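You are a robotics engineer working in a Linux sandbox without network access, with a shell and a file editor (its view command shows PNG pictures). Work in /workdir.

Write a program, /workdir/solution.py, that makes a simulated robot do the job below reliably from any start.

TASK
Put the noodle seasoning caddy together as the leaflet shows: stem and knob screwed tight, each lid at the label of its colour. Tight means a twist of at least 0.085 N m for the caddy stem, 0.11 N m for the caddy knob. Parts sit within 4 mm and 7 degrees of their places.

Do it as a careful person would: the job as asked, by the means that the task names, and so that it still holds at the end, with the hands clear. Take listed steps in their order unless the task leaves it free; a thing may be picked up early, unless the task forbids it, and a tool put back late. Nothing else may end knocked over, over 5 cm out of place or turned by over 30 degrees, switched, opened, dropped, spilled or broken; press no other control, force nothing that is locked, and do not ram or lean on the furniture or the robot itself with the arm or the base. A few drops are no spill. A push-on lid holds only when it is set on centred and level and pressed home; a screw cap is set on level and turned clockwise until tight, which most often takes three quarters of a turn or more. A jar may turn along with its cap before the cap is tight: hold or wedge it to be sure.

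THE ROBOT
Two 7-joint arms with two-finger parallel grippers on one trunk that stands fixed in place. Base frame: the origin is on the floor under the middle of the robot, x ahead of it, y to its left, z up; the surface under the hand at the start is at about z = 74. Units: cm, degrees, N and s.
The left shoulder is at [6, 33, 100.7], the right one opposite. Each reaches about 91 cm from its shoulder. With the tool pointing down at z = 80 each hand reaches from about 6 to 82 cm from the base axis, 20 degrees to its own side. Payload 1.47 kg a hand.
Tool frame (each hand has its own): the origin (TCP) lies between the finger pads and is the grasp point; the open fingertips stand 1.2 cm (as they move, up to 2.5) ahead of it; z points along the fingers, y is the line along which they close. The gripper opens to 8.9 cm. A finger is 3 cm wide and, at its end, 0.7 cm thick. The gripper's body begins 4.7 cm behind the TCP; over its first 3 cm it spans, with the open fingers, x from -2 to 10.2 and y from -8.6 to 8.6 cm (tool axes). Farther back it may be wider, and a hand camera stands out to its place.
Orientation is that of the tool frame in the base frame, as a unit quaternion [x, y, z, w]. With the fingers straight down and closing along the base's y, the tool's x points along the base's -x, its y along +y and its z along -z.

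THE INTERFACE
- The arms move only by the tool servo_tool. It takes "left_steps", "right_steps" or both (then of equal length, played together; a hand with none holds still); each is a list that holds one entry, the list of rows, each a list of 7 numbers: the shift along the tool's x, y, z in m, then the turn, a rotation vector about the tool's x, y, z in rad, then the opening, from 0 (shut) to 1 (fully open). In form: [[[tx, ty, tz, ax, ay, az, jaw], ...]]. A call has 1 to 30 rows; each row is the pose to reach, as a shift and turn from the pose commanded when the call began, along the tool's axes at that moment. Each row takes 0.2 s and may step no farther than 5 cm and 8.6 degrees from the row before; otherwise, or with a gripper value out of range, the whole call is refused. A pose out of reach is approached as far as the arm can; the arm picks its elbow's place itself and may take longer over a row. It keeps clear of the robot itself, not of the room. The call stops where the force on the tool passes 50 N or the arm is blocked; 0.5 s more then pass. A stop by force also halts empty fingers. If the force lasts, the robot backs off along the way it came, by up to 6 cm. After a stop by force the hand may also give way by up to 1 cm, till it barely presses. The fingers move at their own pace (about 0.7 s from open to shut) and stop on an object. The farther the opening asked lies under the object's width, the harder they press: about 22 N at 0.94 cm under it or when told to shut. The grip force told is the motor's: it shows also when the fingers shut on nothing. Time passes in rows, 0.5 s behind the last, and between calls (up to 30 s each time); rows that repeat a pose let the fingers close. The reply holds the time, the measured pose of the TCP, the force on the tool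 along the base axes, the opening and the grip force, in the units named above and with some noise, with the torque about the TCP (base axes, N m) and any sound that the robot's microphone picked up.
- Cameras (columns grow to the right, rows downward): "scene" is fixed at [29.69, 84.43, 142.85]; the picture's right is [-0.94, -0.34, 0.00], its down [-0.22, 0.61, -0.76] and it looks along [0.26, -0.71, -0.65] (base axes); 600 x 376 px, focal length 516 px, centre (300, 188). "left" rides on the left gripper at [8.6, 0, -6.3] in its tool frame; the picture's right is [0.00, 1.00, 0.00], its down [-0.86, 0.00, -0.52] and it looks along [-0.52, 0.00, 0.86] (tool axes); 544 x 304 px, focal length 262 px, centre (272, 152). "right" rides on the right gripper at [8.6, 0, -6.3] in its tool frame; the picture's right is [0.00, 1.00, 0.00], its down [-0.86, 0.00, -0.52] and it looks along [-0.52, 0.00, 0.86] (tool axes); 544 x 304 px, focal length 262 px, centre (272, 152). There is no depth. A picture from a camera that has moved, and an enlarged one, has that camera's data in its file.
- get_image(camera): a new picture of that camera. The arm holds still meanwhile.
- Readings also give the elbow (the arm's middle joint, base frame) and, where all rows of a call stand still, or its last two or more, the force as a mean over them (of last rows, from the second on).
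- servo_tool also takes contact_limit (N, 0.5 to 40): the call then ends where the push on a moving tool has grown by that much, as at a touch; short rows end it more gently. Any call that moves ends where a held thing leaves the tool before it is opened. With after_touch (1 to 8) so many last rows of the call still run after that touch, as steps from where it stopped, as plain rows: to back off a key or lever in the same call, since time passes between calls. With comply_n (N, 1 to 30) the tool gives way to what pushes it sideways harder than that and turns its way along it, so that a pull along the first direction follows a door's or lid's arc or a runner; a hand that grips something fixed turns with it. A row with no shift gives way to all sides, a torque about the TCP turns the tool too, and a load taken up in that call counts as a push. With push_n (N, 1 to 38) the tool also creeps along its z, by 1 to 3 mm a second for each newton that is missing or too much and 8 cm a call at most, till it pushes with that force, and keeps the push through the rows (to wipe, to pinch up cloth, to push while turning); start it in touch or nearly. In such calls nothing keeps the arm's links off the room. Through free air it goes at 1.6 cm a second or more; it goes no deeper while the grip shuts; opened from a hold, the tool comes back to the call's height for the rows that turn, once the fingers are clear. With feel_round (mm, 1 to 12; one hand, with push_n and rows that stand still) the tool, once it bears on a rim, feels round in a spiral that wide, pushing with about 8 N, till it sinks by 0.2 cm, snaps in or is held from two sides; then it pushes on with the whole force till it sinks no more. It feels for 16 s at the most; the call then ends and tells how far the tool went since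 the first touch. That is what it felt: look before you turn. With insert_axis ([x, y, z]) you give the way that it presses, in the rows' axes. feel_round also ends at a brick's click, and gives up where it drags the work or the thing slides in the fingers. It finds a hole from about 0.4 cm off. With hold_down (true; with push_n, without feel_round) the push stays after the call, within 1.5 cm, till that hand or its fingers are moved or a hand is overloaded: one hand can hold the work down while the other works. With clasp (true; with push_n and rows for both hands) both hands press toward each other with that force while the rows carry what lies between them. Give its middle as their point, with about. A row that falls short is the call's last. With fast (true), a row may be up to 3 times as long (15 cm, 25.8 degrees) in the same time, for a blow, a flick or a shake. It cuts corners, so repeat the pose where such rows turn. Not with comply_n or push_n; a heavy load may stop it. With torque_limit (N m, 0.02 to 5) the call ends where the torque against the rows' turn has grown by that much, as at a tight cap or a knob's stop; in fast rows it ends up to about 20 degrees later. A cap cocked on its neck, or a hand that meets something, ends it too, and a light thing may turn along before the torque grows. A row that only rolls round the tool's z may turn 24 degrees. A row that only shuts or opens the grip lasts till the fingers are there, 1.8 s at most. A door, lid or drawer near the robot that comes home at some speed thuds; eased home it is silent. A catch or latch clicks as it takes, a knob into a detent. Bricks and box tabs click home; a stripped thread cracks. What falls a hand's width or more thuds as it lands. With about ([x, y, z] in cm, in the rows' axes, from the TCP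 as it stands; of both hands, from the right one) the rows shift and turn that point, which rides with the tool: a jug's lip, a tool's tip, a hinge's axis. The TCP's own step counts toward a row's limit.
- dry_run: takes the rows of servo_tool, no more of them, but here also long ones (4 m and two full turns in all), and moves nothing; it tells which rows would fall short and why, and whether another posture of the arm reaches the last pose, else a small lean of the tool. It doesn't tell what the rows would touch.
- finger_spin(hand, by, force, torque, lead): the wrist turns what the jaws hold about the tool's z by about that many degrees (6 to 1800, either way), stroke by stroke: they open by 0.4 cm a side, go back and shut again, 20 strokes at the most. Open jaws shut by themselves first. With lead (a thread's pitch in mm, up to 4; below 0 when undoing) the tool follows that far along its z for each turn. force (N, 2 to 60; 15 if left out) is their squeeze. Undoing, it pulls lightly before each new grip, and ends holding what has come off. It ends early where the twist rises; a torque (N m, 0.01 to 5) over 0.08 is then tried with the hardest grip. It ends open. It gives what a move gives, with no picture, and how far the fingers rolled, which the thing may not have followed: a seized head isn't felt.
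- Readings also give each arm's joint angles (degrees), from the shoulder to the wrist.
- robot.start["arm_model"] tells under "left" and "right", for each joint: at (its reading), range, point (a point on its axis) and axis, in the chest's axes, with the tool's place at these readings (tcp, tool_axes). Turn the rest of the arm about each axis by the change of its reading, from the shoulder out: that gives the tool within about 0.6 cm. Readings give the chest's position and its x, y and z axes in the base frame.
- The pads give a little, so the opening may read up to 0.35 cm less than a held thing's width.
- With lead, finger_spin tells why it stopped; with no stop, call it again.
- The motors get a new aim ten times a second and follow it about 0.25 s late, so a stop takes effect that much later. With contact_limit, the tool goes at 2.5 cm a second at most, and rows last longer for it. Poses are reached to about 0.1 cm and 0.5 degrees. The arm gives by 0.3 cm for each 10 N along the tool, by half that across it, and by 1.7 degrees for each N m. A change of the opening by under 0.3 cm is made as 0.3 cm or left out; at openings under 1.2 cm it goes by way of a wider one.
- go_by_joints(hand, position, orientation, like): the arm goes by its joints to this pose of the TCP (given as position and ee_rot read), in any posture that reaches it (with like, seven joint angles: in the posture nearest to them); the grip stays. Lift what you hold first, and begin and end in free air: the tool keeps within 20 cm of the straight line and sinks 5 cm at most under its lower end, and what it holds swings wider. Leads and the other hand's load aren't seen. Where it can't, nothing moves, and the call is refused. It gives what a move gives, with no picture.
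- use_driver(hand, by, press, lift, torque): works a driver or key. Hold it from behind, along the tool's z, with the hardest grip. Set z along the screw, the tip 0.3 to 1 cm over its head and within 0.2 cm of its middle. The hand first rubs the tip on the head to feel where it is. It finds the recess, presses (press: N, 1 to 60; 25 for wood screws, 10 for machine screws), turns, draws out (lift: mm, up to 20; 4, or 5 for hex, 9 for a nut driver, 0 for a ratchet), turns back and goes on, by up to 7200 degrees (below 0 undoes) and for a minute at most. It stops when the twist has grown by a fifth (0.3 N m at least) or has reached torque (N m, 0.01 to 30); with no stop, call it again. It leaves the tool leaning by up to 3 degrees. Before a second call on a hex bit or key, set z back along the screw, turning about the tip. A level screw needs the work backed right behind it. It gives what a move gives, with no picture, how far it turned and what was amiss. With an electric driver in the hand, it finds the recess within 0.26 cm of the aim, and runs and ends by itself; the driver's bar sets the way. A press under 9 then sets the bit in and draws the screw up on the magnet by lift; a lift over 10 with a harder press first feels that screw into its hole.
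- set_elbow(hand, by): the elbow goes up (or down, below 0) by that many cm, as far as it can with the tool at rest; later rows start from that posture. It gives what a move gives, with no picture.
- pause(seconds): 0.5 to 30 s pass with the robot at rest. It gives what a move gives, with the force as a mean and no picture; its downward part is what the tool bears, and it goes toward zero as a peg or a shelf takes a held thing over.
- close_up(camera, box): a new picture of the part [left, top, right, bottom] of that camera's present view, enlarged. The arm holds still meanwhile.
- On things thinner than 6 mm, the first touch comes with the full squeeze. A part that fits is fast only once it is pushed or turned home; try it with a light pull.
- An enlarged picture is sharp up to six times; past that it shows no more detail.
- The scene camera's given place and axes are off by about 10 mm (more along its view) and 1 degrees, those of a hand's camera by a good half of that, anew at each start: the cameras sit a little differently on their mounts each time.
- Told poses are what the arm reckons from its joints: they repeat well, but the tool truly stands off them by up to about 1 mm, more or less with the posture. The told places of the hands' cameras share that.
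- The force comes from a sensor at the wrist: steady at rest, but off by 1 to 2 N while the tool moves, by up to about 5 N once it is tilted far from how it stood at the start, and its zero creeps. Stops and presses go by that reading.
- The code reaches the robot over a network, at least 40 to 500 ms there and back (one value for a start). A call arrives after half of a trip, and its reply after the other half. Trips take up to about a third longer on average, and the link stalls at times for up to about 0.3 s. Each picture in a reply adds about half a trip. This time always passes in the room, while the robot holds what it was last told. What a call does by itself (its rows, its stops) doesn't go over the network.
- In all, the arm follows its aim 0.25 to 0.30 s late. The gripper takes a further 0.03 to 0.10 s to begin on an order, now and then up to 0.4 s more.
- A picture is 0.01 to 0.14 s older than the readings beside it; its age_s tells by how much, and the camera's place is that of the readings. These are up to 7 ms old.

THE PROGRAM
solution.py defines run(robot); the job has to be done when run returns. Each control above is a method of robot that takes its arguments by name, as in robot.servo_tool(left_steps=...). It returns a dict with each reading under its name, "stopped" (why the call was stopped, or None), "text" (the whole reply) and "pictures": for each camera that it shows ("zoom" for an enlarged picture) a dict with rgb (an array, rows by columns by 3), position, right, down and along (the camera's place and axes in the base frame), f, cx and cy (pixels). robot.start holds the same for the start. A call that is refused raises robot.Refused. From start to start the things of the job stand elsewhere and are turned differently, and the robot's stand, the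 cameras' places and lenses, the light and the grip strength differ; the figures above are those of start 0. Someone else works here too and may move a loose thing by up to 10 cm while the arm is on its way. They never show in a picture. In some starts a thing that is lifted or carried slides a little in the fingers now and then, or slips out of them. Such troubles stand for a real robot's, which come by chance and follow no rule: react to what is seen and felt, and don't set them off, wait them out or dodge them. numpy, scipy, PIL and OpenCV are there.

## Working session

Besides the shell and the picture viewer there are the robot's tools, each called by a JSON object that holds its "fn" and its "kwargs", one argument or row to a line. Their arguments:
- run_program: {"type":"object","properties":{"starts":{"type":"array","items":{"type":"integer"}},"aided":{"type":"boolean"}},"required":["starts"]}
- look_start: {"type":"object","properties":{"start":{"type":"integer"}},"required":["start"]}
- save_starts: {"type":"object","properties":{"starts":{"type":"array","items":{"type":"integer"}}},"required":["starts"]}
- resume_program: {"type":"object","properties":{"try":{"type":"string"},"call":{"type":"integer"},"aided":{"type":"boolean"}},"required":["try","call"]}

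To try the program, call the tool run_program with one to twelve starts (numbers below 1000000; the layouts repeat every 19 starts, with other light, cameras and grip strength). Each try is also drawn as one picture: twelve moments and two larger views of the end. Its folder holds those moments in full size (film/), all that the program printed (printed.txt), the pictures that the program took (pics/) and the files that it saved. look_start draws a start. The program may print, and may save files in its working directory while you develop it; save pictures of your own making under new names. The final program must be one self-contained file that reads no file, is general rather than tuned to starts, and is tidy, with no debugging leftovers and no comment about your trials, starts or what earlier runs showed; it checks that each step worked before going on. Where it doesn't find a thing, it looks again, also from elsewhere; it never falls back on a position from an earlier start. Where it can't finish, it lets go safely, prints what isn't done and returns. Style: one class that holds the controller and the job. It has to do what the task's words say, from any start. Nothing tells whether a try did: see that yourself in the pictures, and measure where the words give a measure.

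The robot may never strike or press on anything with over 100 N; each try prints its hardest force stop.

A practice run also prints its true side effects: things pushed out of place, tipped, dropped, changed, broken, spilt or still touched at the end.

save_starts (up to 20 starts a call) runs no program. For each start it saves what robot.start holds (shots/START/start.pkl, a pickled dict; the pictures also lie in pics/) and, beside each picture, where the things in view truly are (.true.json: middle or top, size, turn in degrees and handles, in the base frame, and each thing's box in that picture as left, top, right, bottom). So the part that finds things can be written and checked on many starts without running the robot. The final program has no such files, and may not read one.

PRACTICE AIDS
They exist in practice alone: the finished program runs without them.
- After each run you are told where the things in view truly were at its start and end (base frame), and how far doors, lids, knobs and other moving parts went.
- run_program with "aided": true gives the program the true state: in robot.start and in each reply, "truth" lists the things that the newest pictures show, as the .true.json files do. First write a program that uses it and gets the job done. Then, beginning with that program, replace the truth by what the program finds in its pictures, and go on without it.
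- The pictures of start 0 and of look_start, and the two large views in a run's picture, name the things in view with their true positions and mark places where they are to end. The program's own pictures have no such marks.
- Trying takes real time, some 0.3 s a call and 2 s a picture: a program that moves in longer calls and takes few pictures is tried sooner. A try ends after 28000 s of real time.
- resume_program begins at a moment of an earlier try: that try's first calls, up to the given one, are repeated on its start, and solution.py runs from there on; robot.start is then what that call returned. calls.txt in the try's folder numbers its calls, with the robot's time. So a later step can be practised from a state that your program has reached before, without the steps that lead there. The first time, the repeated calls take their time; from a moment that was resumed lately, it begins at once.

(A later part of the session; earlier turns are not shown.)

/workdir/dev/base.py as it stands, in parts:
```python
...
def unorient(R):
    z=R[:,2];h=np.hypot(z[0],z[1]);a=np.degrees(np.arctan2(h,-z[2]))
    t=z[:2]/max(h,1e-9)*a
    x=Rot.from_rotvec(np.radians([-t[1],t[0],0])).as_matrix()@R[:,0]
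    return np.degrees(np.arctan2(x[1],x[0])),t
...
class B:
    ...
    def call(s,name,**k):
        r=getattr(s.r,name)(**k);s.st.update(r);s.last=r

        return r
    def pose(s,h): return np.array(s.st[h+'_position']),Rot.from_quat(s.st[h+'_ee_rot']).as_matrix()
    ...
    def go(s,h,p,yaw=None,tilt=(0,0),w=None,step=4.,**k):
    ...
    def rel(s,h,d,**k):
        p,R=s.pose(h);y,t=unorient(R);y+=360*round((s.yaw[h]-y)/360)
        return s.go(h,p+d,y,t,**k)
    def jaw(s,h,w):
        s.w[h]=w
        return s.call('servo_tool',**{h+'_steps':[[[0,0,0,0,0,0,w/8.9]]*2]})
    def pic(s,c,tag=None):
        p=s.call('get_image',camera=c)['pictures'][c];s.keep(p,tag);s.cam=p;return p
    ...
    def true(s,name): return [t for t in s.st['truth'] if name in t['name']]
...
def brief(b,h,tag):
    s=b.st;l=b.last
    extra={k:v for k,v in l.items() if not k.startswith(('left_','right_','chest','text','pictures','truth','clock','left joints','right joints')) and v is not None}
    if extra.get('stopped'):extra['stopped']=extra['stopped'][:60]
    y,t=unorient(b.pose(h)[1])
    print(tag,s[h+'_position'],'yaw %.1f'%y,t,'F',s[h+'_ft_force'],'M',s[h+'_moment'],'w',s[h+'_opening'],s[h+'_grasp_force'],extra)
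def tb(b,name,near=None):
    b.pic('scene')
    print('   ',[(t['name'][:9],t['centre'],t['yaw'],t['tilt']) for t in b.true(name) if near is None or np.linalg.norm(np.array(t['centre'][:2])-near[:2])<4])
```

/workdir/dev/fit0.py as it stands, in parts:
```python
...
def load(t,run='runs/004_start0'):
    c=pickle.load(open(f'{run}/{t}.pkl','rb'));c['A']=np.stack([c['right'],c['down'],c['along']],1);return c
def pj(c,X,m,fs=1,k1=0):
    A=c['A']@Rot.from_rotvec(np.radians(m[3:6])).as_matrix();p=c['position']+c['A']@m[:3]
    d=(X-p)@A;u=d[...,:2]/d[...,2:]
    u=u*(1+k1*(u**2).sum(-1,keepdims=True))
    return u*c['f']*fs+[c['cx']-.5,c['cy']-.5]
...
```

```bash
cd /workdir; head -36 runs/005_start0/printed.txt | cut -c1-250
```

```text
grip [52.58, 23.59, 86.49] yaw -60.3 [-0.21 -0.14] F [-0.4, 0.0, 0.2] M [-0.06, 0.06, -0.01] w 1.57 21.9 {}
push [52.59, 23.58, 86.49] yaw -60.3 [-0.06 -0.1 ] F [-7.4, 1.5, 13.5] M [-0.01, 0.19, 0.0] w 1.57 22.4 {}
0.1 [52.59, 23.57, 86.49] yaw -61.1 [-0.06 -0.1 ] F [-1.0, 0.3, 0.6] M [-0.02, 0.02, -0.15] w 1.57 21.9 {'stopped': 'stopped in row 3 (left hand): the torque grew by the amount ', 'stopped in row 3 (left hand)': 'the torque grew by the amount asked; 
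    [52.58, 23.57, 86.49] yaw -60.8 [ 0.1  -0.06] F [0.6, 0.1, 0.0] M [-0.02, 0.06, -0.11] w 1.57 22.1 {}
    [('caddy tra', [52.6, 23.6, 75.5], -168.0, 0), ('caddy ste', [52.6, 23.6, 81.9], -93.0, 0), ('caddy kno', [71.6, 33.6, 75.7], -127.0, 0)]
push [52.59, 23.56, 86.49] yaw -60.7 [ 0.1  -0.06] F [-5.3, 1.3, 11.4] M [0.0, 0.22, -0.05] w 1.57 21.4 {}
0.15 [52.6, 23.55, 86.48] yaw -62.9 [-0.06 -0.1 ] F [-0.5, 0.2, 0.7] M [-0.01, 0.0, -0.02] w 1.57 22.4 {'stopped': 'stopped in row 4 (left hand): the torque grew by the amount ', 'stopped in row 4 (left hand)': 'the torque grew by the amount asked; t
    [52.59, 23.55, 86.48] yaw -62.9 [-0.06 -0.1 ] F [-0.3, 0.2, -0.1] M [-0.02, 0.0, -0.03] w 1.57 22.0 {}
    [('caddy tra', [52.6, 23.6, 75.5], -168.0, 0), ('caddy ste', [52.6, 23.6, 81.9], -94.0, 0), ('caddy kno', [71.6, 33.6, 75.7], -127.0, 0)]
knob [71.68, 33.66, 77.63] yaw -100.0 [0.42 0.21] F [0.3, -0.1, 0.0] M [0.01, 0.02, 0.0] w 3.57 21.7 {}
touch [52.64, 23.58, 91.68] yaw -100.0 [0.09 0.07] F [0.1, 0.7, -0.3] M [-0.01, 0.05, 0.0] w 3.57 21.5 {'stopped': 'stopped in row 20 (left hand): the force on the tool changed', 'stopped in row 20 (left hand)': "the force on the tool changed by as m
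    [('caddy kno', [52.6, 23.5, 89.8], -127.0, 0)]
push [52.64, 23.61, 91.63] yaw -99.8 [-0.15  0.18] F [-2.1, 2.9, 6.1] M [0.11, 0.11, 0.0] w 3.57 22.0 {}
    [('caddy kno', [52.6, 23.5, 89.7], -127.0, 1)]
spin [52.55, 23.38, 91.17] yaw -170.5 [-0.22 -0.13] F [0.1, 0.1, -0.1] M [-0.03, 0.02, 0.0] w 5.25 0.1 {'fingers rolled': 970.0, 'strokes': 6}
    [('caddy tra', [52.5, 23.4, 75.5], -168.0, 0), ('caddy ste', [52.5, 23.4, 81.9], -94.0, 0), ('caddy kno', [52.5, 23.4, 89.2], -18.0, 0)]
spin [52.6, 23.39, 90.86] yaw -161.0 [-0.17 -0.38] F [0.1, 0.3, -0.1] M [-0.04, 0.02, 0.01] w 5.32 0.1 {'fingers rolled': 890.0, 'strokes': 6}
    [('caddy tra', [52.5, 23.4, 75.5], -169.0, 0), ('caddy ste', [52.5, 23.4, 81.9], -94.0, 0), ('caddy kno', [52.5, 23.4, 88.9], 171.0, 0)]
push [52.76, 23.45, 90.4] yaw -160.9 [ 0.28 -0.3 ] F [-4.7, 2.6, 18.1] M [0.06, 0.12, 0.03] w 3.53 21.9 {}
0.1 [52.93, 23.27, 86.46] yaw 169.2 [ 0.77 -0.42] F [-6.9, 1.1, 25.2] M [-0.12, 0.01, 0.03] w 2.73 19.6 {}
    [52.93, 23.27, 86.46] yaw 169.2 [ 0.89 -0.31] F [-6.8, 1.1, 25.4] M [-0.12, 0.03, 0.01] w 2.73 19.2 {}
    [('caddy tra', [52.5, 23.4, 75.5], -169.0, 0), ('caddy ste', [52.5, 23.4, 81.9], -94.0, 0), ('caddy kno', [52.6, 23.4, 88.9], 136.0, 0)]
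push [53.04, 23.28, 86.44] yaw 169.1 [ 0.67 -0.18] F [-12.2, 2.2, 25.7] M [-0.02, -0.03, 0.0] w 2.73 19.4 {}
0.15 [53.02, 23.1, 86.42] yaw 139.1 [ 0.71 -0.39] F [-9.9, 3.8, 24.6] M [-0.14, -0.01, 0.07] w 2.73 19.8 {}
    [53.02, 23.1, 86.42] yaw 139.1 [ 0.71 -0.39] F [-9.6, 3.5, 24.5] M [-0.11, -0.04, 0.04] w 2.73 19.9 {}
    [('caddy tra', [52.7, 23.4, 75.5], -168.0, 0), ('caddy ste', [52.7, 23.4, 81.9], -94.0, 0), ('caddy kno', [52.7, 23.4, 88.9], 106.0, 0)]
push [53.11, 23.05, 86.43] yaw 139.1 [ 0.75 -0.28] F [-9.2, 6.0, 25.4] M [-0.11, -0.01, 0.0] w 2.73 19.1 {}
0.2 [53.04, 23.02, 86.4] yaw 124.1 [ 0.65 -0.48] F [-6.7, 3.6, 24.0] M [-0.01, 0.05, 0.03] w 2.73 19.3 {'left hand out of reach, approached as far as the arm can': 'row 16 (row 16: joint 7 at its end (1 is at the shoulder); short by 0.0 cm and 1.0 de
    [53.03, 23.03, 86.38] yaw 123.9 [ 0.65 -0.48] F [-5.0, 1.0, 23.1] M [0.02, 0.02, 0.0] w 2.73 19.5 {}
    [('caddy tra', [52.8, 23.3, 75.5], -169.0, 0), ('caddy ste', [52.8, 23.3, 81.9], -94.0, 0), ('caddy kno', [52.8, 23.3, 88.9], 91.0, 0)]
push [53.1, 23.02, 86.39] yaw 123.8 [ 0.81 -0.43] F [-6.6, 1.3, 25.5] M [0.03, -0.08, 0.02] w 2.73 19.5 {}
0.3 [53.1, 23.02, 86.39] yaw 123.8 [ 0.81 -0.43] F [-6.4, 1.2, 25.4] M [0.06, -0.12, 0.01] w 2.73 19.6 {'left hand out of reach, approached as far as the arm can': 'row 1 (row 1: joint 7 at its end (1 is at the shoulder); short by 0.0 cm and 1.0 degr
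    [53.1, 23.02, 86.38] yaw 123.8 [ 0.81 -0.43] F [-6.4, 1.3, 25.4] M [0.03, -0.12, 0.01] w 2.73 19.8 {}
    [('caddy tra', [52.8, 23.3, 75.5], -169.0, 0), ('caddy ste', [52.8, 23.3, 81.9], -94.0, 0), ('caddy kno', [52.8, 23.3, 88.9], 90.0, 0)]
push [53.16, 23.04, 86.38] yaw 123.8 [ 0.81 -0.43] F [-6.2, 0.6, 25.3] M [0.08, -0.08, 0.01] w 2.73 19.8 {}
0.4 [53.16, 23.05, 86.38] yaw 123.8 [ 0.65 -0.48] F [-5.6, 0.3, 25.2] M [0.08, -0.04, 0.01] w 2.73 19.7 {'left hand out of reach, approached as far as the arm can': 'row 1 (row 1: joint 7 at its end (1 is at the shoulder); short by 0.0 cm and 1.0 deg
```

```bash
cd /workdir; grep -n spin runs/005_start0/calls.txt; sed -i "s/    if extra.get('stopped'):extra\['stopped'\]=extra\['stopped'\]\[:60\]/    extra={k[:40]:(v[:70] if isinstance(v,str) else v) for k,v in extra.items() if not k.startswith('stopped in')}/" dev/base.py
cat > dev/e4.py <<'E'
def run(robot):
    b=B(robot);b.yaw['left']=-160;b.yaw['right']=120;h='left'
    b.w[h]=5.3
    tr=b.st.get('truth');b.pic('scene');t=b.true('tray')[0];c=np.array(t['centre'][:2]);R=Rot.from_euler('z',t['yaw'],degrees=True).as_matrix()[:2,:2]
    b.call('finger_spin',hand='left',by=720,force=20,torque=.07,lead=1);brief(b,h,'spin');tb(b,'caddy')
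    p=b.pose(h)[0];b.yaw[h]=unorient(b.pose(h)[1])[0];b.go(h,p,40,w=5.5)
    q=c+R@[7.5,8.3]
    b.go('right',[*q-[8,12],100],-120,tilt=(15,22),w=0);b.go('right',[*q-[.6,.9],80],-120,tilt=(15,22));b.go('right',[*q-[.6,.9],77],-120,tilt=(15,22),step=.3,contact_limit=3);brief(b,'right','hold')
    b.call('servo_tool',right_steps=[[[0,0,0,0,0,0,0]]*4],push_n=15,hold_down=True);brief(b,'right','hold')
    b.jaw(h,0)
    def tw(d,n):
        for i in range(n):
            b.call('servo_tool',left_steps=[[[0,0,0,0,0,np.radians(d),0]]*3])
            print('   ',round(unorient(b.pose(h)[1])[0],1),b.st['left_moment'][2],[k for k in b.last if 'sound' in k or 'hear' in k and print(b.last[k])],end=';')
            if d>0 and abs(b.st['left_moment'][2])>lim:break
        print();tb(b,'caddy')
    lim=.15;tw(2,20);tw(-1,8);lim=.6;tw(2,25);brief(b,h,'end');print(b.last['text'])
E
cat dev/base.py dev/e4.py > solution.py
```

```text
106:106 233.1 s finger_spin
108:108 288.4 s finger_spin
110:110 300.2 s finger_spin
135:135 400.0 s finger_spin
137:137 464.2 s finger_spin
```

{"fn": "resume_program", "kwargs": {
  "try": "005_start0",
  "call": 138,
  "aided": true
}}

```text
start 0: the program ran to its end; ended at 574 s after 48 calls; force stops 0; side effects: nc base is still touched; nc knob is still touched; picture: runs/006_start0/film.png
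truly, at the start (base frame, cm): caddy tray middle [52.8, 23.7, 75.5], turned -165.0 degrees; seasoning pot middle [63.8, 40.7, 77.4], turned -61.0 degrees; red pot lid middle [57.6, -9.2, 74.8], turned 119.0 degrees; stopper spoon middle [72.8, 13.1, 74.9], turned 19.0 degrees; seasoning pot middle [72.6, 50.1, 77.4], turned -77.0 degrees; yellow pot lid middle [45.2, 4.9, 74.8], turned 140.0 degrees; stopper spoon middle [44.3, -2.2, 74.9], turned -6.0 degrees; seasoning pot middle [42.4, 40.8, 77.4], turned 139.0 degrees; blue pot lid middle [46.4, -18.7, 74.8], turned 74.0 degrees; stopper spoon middle [72.2, 19.6, 74.9], turned -90.0 degrees; seasoning pot middle [54.7, 43.1, 77.4], turned 101.0 degrees; green pot lid middle [55.5, 5.7, 74.8], turned 82.0 degrees; stopper spoon middle [76.8, -7.9, 74.9], turned -6.0 degrees; caddy stem middle [68.3, 7.3, 80.3], turned -99.0 degrees; caddy knob middle [71.6, 33.6, 75.7], turned -127.0 degrees; spoon block middle [69.5, -10.5, 77.9], turned -90.0 degrees
truly, at the end (base frame, cm): caddy tray middle [53.2, 23.4, 75.5], turned -171.0 degrees; seasoning pot middle [63.8, 40.7, 77.4], turned -61.0 degrees; red pot lid middle [57.6, -9.2, 74.8], turned 119.0 degrees; stopper spoon middle [72.8, 13.1, 74.9], turned 19.0 degrees; seasoning pot middle [72.6, 50.1, 77.4], turned -77.0 degrees; yellow pot lid middle [45.2, 4.9, 74.8], turned 140.0 degrees; seasoning pot middle [42.4, 40.8, 77.4], turned 139.0 degrees; stopper spoon middle [72.2, 19.6, 74.9], turned -90.0 degrees; seasoning pot middle [54.7, 43.1, 77.4], turned 101.0 degrees; green pot lid middle [55.5, 5.7, 74.8], turned 82.0 degrees; stopper spoon middle [76.8, -7.9, 74.9], turned -6.0 degrees; caddy stem middle [53.2, 23.4, 81.9], turned -105.0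 degrees; caddy knob middle [53.2, 23.4, 88.9], turned -138.0 degrees; spoon block middle [69.5, -10.5, 77.9], turned -90.0 degrees; leaflet middle [90.1, 27.6, 87.3], turned -90.0 degrees
spin [52.53, 23.42, 90.8] yaw -25.2 [ 0.15 -0.39] F [-0.2, -0.1, -0.3] M [0.01, -0.03, 0.01] w 5.25 0.1 {'stopped': 'the twist at the wrist rose to the torque asked for', 'fingers rolled': 258.0, 'strokes': 4}
    [('caddy tra', [52.5, 23.4, 75.5], -169.0, 0), ('caddy ste', [52.5, 23.4, 81.9], -94.0, 0), ('caddy kno', [52.5, 23.4, 88.9], -113.0, 0)]
hold [46.17, 12.96, 78.46] yaw -120.0 [15.36 22.22] F [-0.3, -0.5, 0.1] M [0.06, -0.05, 0.02] w 0.0 17.0 {'stopped': 'stopped in row 8 (right hand): the force on the tool changed by as muc'}
hold [46.37, 13.16, 78.44] yaw -120.0 [15.36 22.22] F [-5.3, -4.9, 13.5] M [-0.13, 0.13, 0.0] w 0.0 16.8 {}
    38.4 0.1 [];    36.5 0.16 [];
    [('caddy tra', [52.7, 23.6, 75.5], -169.0, 0), ('caddy ste', [52.7, 23.6, 81.9], -95.0, 0), ('caddy kno', [52.7, 23.6, 88.9], -117.0, 0)]
    36.8 -0.14 [];    37.9 -0.13 [];    38.9 -0.13 [];    40.0 -0.12 [];    40.7 -0.1 [];    42.1 -0.1 [];    43.0 -0.09 [];    43.8 -0.08 [];
    [('caddy tra', [52.7, 23.6, 75.5], -168.0, 0), ('caddy ste', [52.7, 23.6, 81.9], -95.0, 0), ('caddy kno', [52.7, 23.6, 88.9], -110.0, 0)]
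    42.3 0.09 [];    40.5 0.11 [];    38.4 0.1 [];    36.5 0.14 [];    34.6 0.15 [];    32.3 0.1 [];    30.6 0.14 [];    28.4 0.15 [];    26.6 0.16 [];    24.6 0.16 [];    22.5 0.16 [];    20.6 0.19 [];    18.4 0.17 [];    16.6 0.18 [];    14.6 0.18 [];    12.6 0.23 [];    10.8 0.25 [];    8.9 0.34 [];    6.9 0.4 [];    5.0 0.45 [];    2.9 0.4 [];    0.8 0.37 [];    -1.1 0.34 [];    -3.3 0.33 [];    -5.2 0.31 [];
    [('caddy tra', [53.2, 23.4, 75.5], -171.0, 0), ('caddy ste', [53.2, 23.4, 81.9], -105.0, 0), ('caddy kno', [53.2, 23.4, 88.9], -138.0, 0)]
end [52.49, 23.4, 90.82] yaw -5.2 [0.24 0.22] F [0.7, 0.7, -0.2] M [-0.05, 0.0, 0.31] w 3.6 21.5 {'taken': ''}
taken
```

```bash
cd /workdir; head -c 1500 runs/006_start0/printed.txt
```

```text
spin [52.53, 23.42, 90.8] yaw -25.2 [ 0.15 -0.39] F [-0.2, -0.1, -0.3] M [0.01, -0.03, 0.01] w 5.25 0.1 {'stopped': 'the twist at the wrist rose to the torque asked for', 'fingers rolled': 258.0, 'strokes': 4}
    [('caddy tra', [52.5, 23.4, 75.5], -169.0, 0), ('caddy ste', [52.5, 23.4, 81.9], -94.0, 0), ('caddy kno', [52.5, 23.4, 88.9], -113.0, 0)]
hold [46.17, 12.96, 78.46] yaw -120.0 [15.36 22.22] F [-0.3, -0.5, 0.1] M [0.06, -0.05, 0.02] w 0.0 17.0 {'stopped': 'stopped in row 8 (right hand): the force on the tool changed by as muc'}
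hold [46.37, 13.16, 78.44] yaw -120.0 [15.36 22.22] F [-5.3, -4.9, 13.5] M [-0.13, 0.13, 0.0] w 0.0 16.8 {}
    38.4 0.1 [];    36.5 0.16 [];
    [('caddy tra', [52.7, 23.6, 75.5], -169.0, 0), ('caddy ste', [52.7, 23.6, 81.9], -95.0, 0), ('caddy kno', [52.7, 23.6, 88.9], -117.0, 0)]
    36.8 -0.14 [];    37.9 -0.13 [];    38.9 -0.13 [];    40.0 -0.12 [];    40.7 -0.1 [];    42.1 -0.1 [];    43.0 -0.09 [];    43.8 -0.08 [];
    [('caddy tra', [52.7, 23.6, 75.5], -168.0, 0), ('caddy ste', [52.7, 23.6, 81.9], -95.0, 0), ('caddy kno', [52.7, 23.6, 88.9], -110.0, 0)]
    42.3 0.09 [];    40.5 0.11 [];    38.4 0.1 [];    36.5 0.14 [];    34.6 0.15 [];    32.3 0.1 [];    30.6 0.14 [];    28.4 0.15 [];    26.6 0.16 [];    24.6 0.16 [];    22.5 0.16 [];    20.6 0.19 [];    18.4 0.17 [];    16.6 0.18 [];    14.6 0.18 [];    12.6 0.23 [];    10.8 0.25 [];    8.9 0.34 [];    6.9 0.4 [];    5.0 0.45 [];    2.9 0.4 [];    0.8 0.37 [];    -1.1 0.34 [];    -3
```

```bash
cd /workdir; cat > dev/e4.py <<'E'
def run(robot):
    b=B(robot);b.yaw['left']=-25;b.yaw['right']=120;h='left'
    b.w[h]=5.3
    p=b.pose(h)[0];b.go(h,p,40,w=5.5)
    b.jaw(h,0)
    b.call('servo_tool',left_steps=[[[0,0,0.0025,0,0,0,0]]*3]);brief(b,h,'pre')
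    def tw(d,n):
        for i in range(n):
            b.call('servo_tool',left_steps=[[[0,0,0,0,0,np.radians(d),0]]*3]);m=b.st['left_moment'][2];f=b.st['left_ft_force'][2]
            odd=[l for l in b.last['text'].split('\n') if not l.startswith(('left','right','chest','clock'))]
            b.pic('scene')
            print('   ',round(unorient(b.pose(h)[1])[0],1),m,f,[t['yaw'] for t in b.true('caddy')],odd)
            if d>0 and abs(m)>lim:break
    lim=.24;tw(3,12)
    b.jaw(h,5.5);b.jaw(h,0);tw(-2,4);tw(3,8)
    b.jaw(h,5.5);b.rel(h,[0,0,12]);b.pic('scene')
    t=b.true('tray')[0];c=np.array(t['centre'][:2]);R=Rot.from_euler('z',t['yaw'],degrees=True).as_matrix()[:2,:2]
    q=c+R@[4.3,-4.3];d=q-c;yaw=np.degrees(np.arctan2(d[1],d[0]));print(q,yaw)
    b.go(h,[42.4,40.8,100],60,w=7);b.go(h,[42.4,40.8,81.6],step=3);b.jaw(h,0);brief(b,h,'pot');b.pic(h,'p0')
    b.rel(h,[0,0,18]);b.go(h,[*q,99.6],yaw);b.go(h,[*q,86.5],yaw,step=2);b.pic(h,'p1')
    b.go(h,[*q+[.15,0],85.5],yaw);b.go(h,[*q+[.15,0],82.5],step=.15,contact_limit=4);brief(b,h,'touch');tb(b,'pot',q)
    b.call('servo_tool',left_steps=[[[0,0,0,0,0,0,0]]*4],push_n=8,feel_round=3);brief(b,h,'feel');tb(b,'pot',q);b.pic(h,'p2')
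    b.jaw(h,6.5);b.rel(h,[0,0,18]);tb(b,'pot',q);tb(b,'tray')
    b.go(h,[45.2,4.9,100],-60,w=7);b.go(h,[45.2,4.9,76.7],step=3);b.jaw(h,0);brief(b,h,'lid');b.pic(h,'l0')
    b.rel(h,[0,0,22]);b.go(h,[*q,99.6],yaw);b.go(h,[*q,86.5],yaw,step=2);b.pic(h,'l1')
    b.go(h,[*q,83.5],step=.15,contact_limit=3);brief(b,h,'touch');tb(b,'lid',q)
    for i in range(6):
        b.call('servo_tool',left_steps=[[[0,0,0.0012,0,0,0,0]]*3]);brief(b,h,'press')
    tb(b,'lid',q)
    b.jaw(h,6.5);b.rel(h,[0,0,5]);tb(b,'lid',q);b.pic(h,'l2')
    b.go(h,[*q+[0,0],87],w=2.4);b.go(h,[*q,84],step=.15,contact_limit=3);brief(b,h,'touch')
    for i in range(8):
        b.call('servo_tool',left_steps=[[[0,0,0.0012,0,0,0,.27]]*3]);brief(b,h,'press')
    b.rel(h,[0,0,15]);tb(b,'lid',q)
E
cat dev/base.py dev/e4.py > solution.py; grep -n spin runs/006_start0/calls.txt | tail -1
```

```text
140:140 500.7 s finger_spin
```

{"fn": "resume_program", "kwargs": {
  "try": "006_start0",
  "call": 141,
  "aided": true
}}

```text
start 0: the program ran to its end; ended at 641 s after 95 calls; force stops 0; side effects: none; picture: runs/007_start0/film.png
truly, at the start (base frame, cm): caddy tray middle [52.8, 23.7, 75.5], turned -165.0 degrees; seasoning pot middle [63.8, 40.7, 77.4], turned -61.0 degrees; red pot lid middle [57.6, -9.2, 74.8], turned 119.0 degrees; stopper spoon middle [72.8, 13.1, 74.9], turned 19.0 degrees; seasoning pot middle [72.6, 50.1, 77.4], turned -77.0 degrees; yellow pot lid middle [45.2, 4.9, 74.8], turned 140.0 degrees; stopper spoon middle [44.3, -2.2, 74.9], turned -6.0 degrees; seasoning pot middle [42.4, 40.8, 77.4], turned 139.0 degrees; blue pot lid middle [46.4, -18.7, 74.8], turned 74.0 degrees; stopper spoon middle [72.2, 19.6, 74.9], turned -90.0 degrees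; seasoning pot middle [54.7, 43.1, 77.4], turned 101.0 degrees; green pot lid middle [55.5, 5.7, 74.8], turned 82.0 degrees; stopper spoon middle [76.8, -7.9, 74.9], turned -6.0 degrees; caddy stem middle [68.3, 7.3, 80.3], turned -99.0 degrees; caddy knob middle [71.6, 33.6, 75.7], turned -127.0 degrees; spoon block middle [69.5, -10.5, 77.9], turned -90.0 degrees
truly, at the end (base frame, cm): caddy tray middle [52.6, 23.4, 75.5], turned -169.0 degrees; seasoning pot middle [63.8, 40.7, 77.4], turned -61.0 degrees; red pot lid middle [57.6, -9.2, 74.8], turned 119.0 degrees; stopper spoon middle [72.8, 13.1, 74.9], turned 19.0 degrees; seasoning pot middle [72.6, 50.1, 77.4], turned -77.0 degrees; yellow pot lid middle [47.6, 26.9, 82.5], turned -15.0 degrees; stopper spoon middle [44.3, -2.2, 74.9], turned -6.0 degrees; seasoning pot middle [47.6, 26.9, 79.0], turned -135.0 degrees; blue pot lid middle [46.4, -18.7, 74.8], turned 74.0 degrees; stopper spoon middle [72.2, 19.6, 74.9], turned -90.0 degrees; seasoning pot middle [54.7, 43.1, 77.4], turned 101.0 degrees; green pot lid middle [55.5, 5.7, 74.8], turned 82.0 degrees; stopper spoon middle [76.8, -7.9, 74.9], turned -6.0 degrees; caddy stem middle [52.6, 23.4, 81.9], turned -102.0 degrees; caddy knob middle [52.6, 23.4, 88.9], turned -136.0 degrees
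 0.3] M [-0.02, 0.05, 0.0] w 5.28 21.6 {'stopped': 'stopped in row 4 (left hand): it sank and bears again, or is held from', 'the left tool went since the first touch': [-0.15, -0.01, -1.27]}
    [('seasoning', [47.6, 26.8, 79.0], -135.0, 0)]
    [('seasoning', [47.6, 26.8, 79.0], -135.0, 0)]
    [('caddy tra', [52.6, 23.4, 75.5], -169.0, 0)]
lid [45.14, 4.91, 76.74] yaw -59.7 [ 0.1  -0.06] F [0.2, 0.3, -0.2] M [-0.05, 0.04, 0.0] w 5.39 21.4 {}
touch [47.59, 26.85, 84.44] yaw 146.1 [-0.22  0.07] F [0.0, -0.1, 0.3] M [0.01, 0.01, 0.01] w 5.39 21.9 {'stopped': 'stopped in row 17 (left hand): the force on the tool changed by as muc'}
    [('yellow po', [47.5, 26.9, 82.5], -15.0, 0)]
press [47.63, 26.85, 84.44] yaw 146.1 [-0.11  0.03] F [0.5, -0.1, 2.2] M [0.03, 0.01, 0.0] w 5.39 21.5 {}
press [47.61, 26.84, 84.44] yaw 146.1 [-0.11  0.03] F [0.7, 0.4, 3.9] M [0.05, 0.01, 0.0] w 5.39 21.9 {}
press [47.64, 26.83, 84.43] yaw 146.1 [-0.11  0.03] F [-1.6, 0.4, 6.8] M [-0.01, 0.06, 0.01] w 5.39 22.0 {}
press [47.64, 26.81, 84.42] yaw 145.7 [ 0.22 -0.07] F [-1.2, -0.2, 10.3] M [-0.05, 0.15, 0.02] w 5.39 21.7 {}
press [47.66, 26.81, 84.42] yaw 145.8 [0.14 0.08] F [-2.5, 1.0, 12.3] M [-0.01, 0.15, 0.02] w 5.39 21.5 {}
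press [47.66, 26.82, 84.42] yaw 145.8 [ 0.22 -0.07] F [-3.0, 0.1, 14.1] M [-0.05, 0.18, 0.01] w 5.39 21.8 {}
    [('yellow po', [47.6, 26.9, 82.5], -15.0, 0)]
    [('yellow po', [47.6, 26.9, 82.5], -15.0, 0)]
touch [47.62, 26.77, 85.81] yaw 145.8 [0.03 0.11] F [0.1, 0.5, 0.4] M [-0.07, 0.03, 0.01] w 2.34 0.2 {'stopped': 'stopped in row 11 (left hand): the force on the tool changed by as muc'}
press [47.63, 26.77, 85.81] yaw 145.8 [0.14 0.08] F [0.3, 0.3, 2.3] M [-0.07, 0.09, 0.01] w 2.34 0.2 {}
press [47.64, 26.76, 85.8] yaw 145.8 [0.03 0.11] F [-0.7, 0.3, 4.8] M [-0.05, 0.14, 0.01] w 2.34 0.1 {}
press [47.65, 26.75, 85.8] yaw 145.8 [0.03 0.11] F [-1.6, 0.5, 6.9] M [-0.05, 0.18, 0.01] w 2.34 0.3 {}
press [47.65, 26.74, 85.8] yaw 145.8 [0.18 0.19] F [-2.0, 1.0, 10.2] M [-0.04, 0.23, 0.01] w 2.34 0.3 {}
press [47.68, 26.78, 85.79] yaw 145.7 [0. 0.] F [-3.5, -0.2, 12.6] M [-0.1, 0.31, 0.0] w 2.42 0.6 {}
press [47.67, 26.77, 85.79] yaw 145.7 [0.14 0.08] F [-3.3, 0.1, 14.1] M [-0.09, 0.3, 0.0] w 2.42 0.4 {}
press [47.68, 26.77, 85.78] yaw 145.7 [0.14 0.08] F [-3.8, 0.2, 16.0] M [-0.07, 0.36, 0.0] w 2.42 0.8 {}
press [47.69, 26.77, 85.78] yaw 145.7 [0. 0.] F [-4.8, 0.5, 18.1] M [-0.08, 0.41, 0.01] w 2.45 0.5 {}
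    [('yellow po', [47.6, 26.9, 82.5], -15.0, 0)]
```

```bash
cd /workdir; head -30 runs/007_start0/printed.txt | cut -c1-220
```

```text
pre [52.51, 23.38, 90.85] yaw 40.2 [0.11 0.04] F [-2.0, 0.7, 5.7] M [0.01, 0.12, 0.0] w 3.57 21.6 {}
    37.3 0.11 5.8 [-169.0, -95.0, -116.0] []
    34.2 0.15 5.8 [-169.0, -97.0, -119.0] []
    31.5 0.17 5.8 [-169.0, -99.0, -122.0] []
    28.4 0.15 5.9 [-169.0, -102.0, -125.0] []
    25.4 0.18 5.7 [-169.0, -102.0, -128.0] []
    22.7 0.18 6.1 [-169.0, -102.0, -131.0] []
    19.7 0.19 6.0 [-169.0, -102.0, -134.0] []
    16.8 0.22 5.6 [-169.0, -102.0, -135.0] []
    13.7 0.21 5.2 [-169.0, -102.0, -135.0] []
    10.7 0.31 4.1 [-169.0, -102.0, -135.0] []
    11.9 -0.15 3.6 [-169.0, -101.0, -134.0] []
    13.7 -0.15 3.3 [-169.0, -99.0, -133.0] []
    15.9 -0.15 3.3 [-169.0, -97.0, -130.0] []
    17.7 -0.14 3.5 [-169.0, -95.0, -128.0] []
    15.5 0.17 3.8 [-169.0, -97.0, -131.0] []
    12.5 0.16 3.6 [-169.0, -100.0, -134.0] []
    9.8 0.33 3.1 [-169.0, -102.0, -136.0] []
[47.56 26.8 ] 146.00000000000003
pot [42.46, 40.76, 81.62] yaw 60.1 [ 0.16 -0.04] F [0.2, 0.3, -0.1] M [-0.02, 0.04, 0.01] w 5.28 22.5 {}
touch [47.68, 26.86, 84.49] yaw 145.9 [ 0.04 -0.25] F [-0.2, 0.3, -0.4] M [0.0, 0.04, 0.01] w 5.28 21.7 {'stopped': 'stopped in row 10 (left hand): the force on the tool changed by as muc'}
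    [('seasoning', [47.7, 26.8, 80.3], -135.0, 1)]
feel [47.53, 26.83, 83.21] yaw 145.9 [0.07 0.22] F [0.0, 0.3, 0.3] M [-0.02, 0.05, 0.0] w 5.28 21.6 {'stopped': 'stopped in row 4 (left hand): it sank and bears again, or is held from', 'the left tool went since the firs
    [('seasoning', [47.6, 26.8, 79.0], -135.0, 0)]
    [('seasoning', [47.6, 26.8, 79.0], -135.0, 0)]
    [('caddy tra', [52.6, 23.4, 75.5], -169.0, 0)]
lid [45.14, 4.91, 76.74] yaw -59.7 [ 0.1  -0.06] F [0.2, 0.3, -0.2] M [-0.05, 0.04, 0.0] w 5.39 21.4 {}
touch [47.59, 26.85, 84.44] yaw 146.1 [-0.22  0.07] F [0.0, -0.1, 0.3] M [0.01, 0.01, 0.01] w 5.39 21.9 {'stopped': 'stopped in row 17 (left hand): the force on the tool changed by as muc'}
    [('yellow po', [47.5, 26.9, 82.5], -15.0, 0)]
press [47.63, 26.85, 84.44] yaw 146.1 [-0.11  0.03] F [0.5, -0.1, 2.2] M [0.03, 0.01, 0.0] w 5.39 21.5 {}
```

```bash
mkdir -p /workdir/src; cd /workdir; cat > src/a_geom.py <<'E'
"""Puts the noodle seasoning caddy together: stem, knob, pots, lids, spoons.

Every part is found by matching its known shape to the hand cameras' pictures. Grasps are
chosen with a model of the hand, so that it keeps clear of everything else on the table.
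Lengths are in cm, angles in degrees, forces in N and torques in N m.
"""
from types import SimpleNamespace

import cv2
import numpy as np
from scipy.optimize import least_squares
from scipy.spatial.transform import Rotation

UP = np.array([0.0, 0.0, 1.0])
TABLE = 74.0


# ---------------------------------------------------------------- geometry

def unit(vector):
    return vector / np.maximum(np.linalg.norm(vector, axis=-1, keepdims=True), 1e-9)


def heading(angle):
    return np.array([np.cos(np.radians(angle)), np.sin(np.radians(angle)), 0.0])


def bearing(vector):
    return np.degrees(np.arctan2(vector[1], vector[0]))


def wrap(angle):
    return (angle + 180) % 360 - 180


def gap(a, b):
    """Distance between two points as seen from above."""
    return np.hypot(a[0] - b[0], a[1] - b[1])


def frame(position=(0, 0, 0), turn=(0, 0, 0)):
    """A pose as a 4 x 4 matrix, from a position and a rotation vector."""
    pose = np.eye(4)
    pose[:3, :3] = cv2.Rodrigues(np.radians(np.asarray(turn, float)))[0]
    pose[:3, 3] = position
    return pose


def carry(pose, points):
    return np.asarray(points, float) @ pose[:3, :3].T + pose[:3, 3]


def shifted(pose, shift):
    return frame(shift) @ pose


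def angle_between(a, b):
    return np.degrees(np.arccos(np.clip(unit(a) @ unit(b), -1, 1)))


def tool_pose(position, yaw, lean=(0, 0)):
    """The tool pointing down with its camera toward yaw, its fingers then swung toward lean."""
    return frame(position, (lean[1], -lean[0], 0)) @ frame(turn=yaw * UP) @ np.diag([1, -1, -1, 1])


def yaw_and_lean(pose):
    lean = unit(pose[:2, 2]) * angle_between(pose[:3, 2], -UP)
    return bearing((frame(turn=(-lean[1], lean[0], 0)) @ pose)[:3, 0]), lean


def circle(radius, z, count=32):
    angles = np.linspace(0, 2 * np.pi, count, endpoint=False)
    return np.column_stack([radius * np.cos(angles), radius * np.sin(angles), np.full(count, z)])


def lathe(*profile):
    """The corners of a convex turned piece, from (radius, z) pairs."""
    return np.vstack([circle(radius, z) for radius, z in profile])


def lattice(xs, ys, zs):
    return np.array([[x, y, z] for x in xs for y in ys for z in zs], float)

E
cat > dev/lib.py <<'E'
import glob,pickle,sys,json
import numpy as np
np.set_printoptions(precision=2,suppress=True,linewidth=150)
for f in sorted(glob.glob('/workdir/src/[a-d]_*.py')): exec(compile(open(f).read(),f,'exec'))
def grid(ims,cols,out='/workdir/v/a.png'):
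    h=max(i.shape[0] for i in ims);w=max(i.shape[1] for i in ims)
    ims=[np.pad(i,((0,h-i.shape[0]),(0,w-i.shape[1]),(0,0))) for i in ims]
    while len(ims)%cols:ims.append(ims[0]*0)
    cv2.imwrite(out,np.vstack([np.hstack(ims[i:i+cols]) for i in range(0,len(ims),cols)]))
E
cat > dev/prof.py <<'E'
import sys;sys.path.insert(0,'dev')
from fit0 import *
from lib import *
m=np.load('dev/m0.npy')
def side(tag,o,ax,w,z0,z1,S):
    c=load(tag);o=np.array(o,float);ax=unit(np.array(ax,float));e=unit(np.cross(ax,o-c['position']))
    u,v=np.meshgrid(np.arange(-w*S,w*S)/S,np.arange(z1*S,z0*S,-1)/S)
    uv=pj(c,o+u[...,None]*e+v[...,None]*ax,m).astype(np.float32)
    im=cv2.remap(c['rgb'][...,::-1],uv[...,0],uv[...,1],cv2.INTER_CUBIC);im=(255*(im/255.)**.7).astype(np.uint8)
    for a in np.arange(-int(w),w,.5):
        for z in np.arange(int(z0),z1,.5):
            cv2.circle(im,(int((a+w)*S),int((z1-z)*S)),2 if a%1==0 and z%1==0 else 1,(0,0,255) if a==0 or z==0 else (255,255,0),-1)
    return im
grid([side('knobz0',[71.6,33.6,74],UP,3,-2,5.5,90),side('lidz0',[45.2,4.9,74],UP,3,-3,4.5,90),side('potz0',[42.4,40.8,74],UP,4,-2.5,9.5,56),side('stemz0',[68.3,7.3,74],UP,2,-1.5,13.5,45)],4)
a=cv2.imread('v/a.png')[:,:1800]
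s=side('spoonz1',[44.3,-2.2,74.9],[-.105*.99,-.995*.99,.15],2,-5.2,5.2,120)
grid([a,np.ascontiguousarray(np.rot90(s))],1)
E
python3 dev/prof.py
```

```text
(no output)
```

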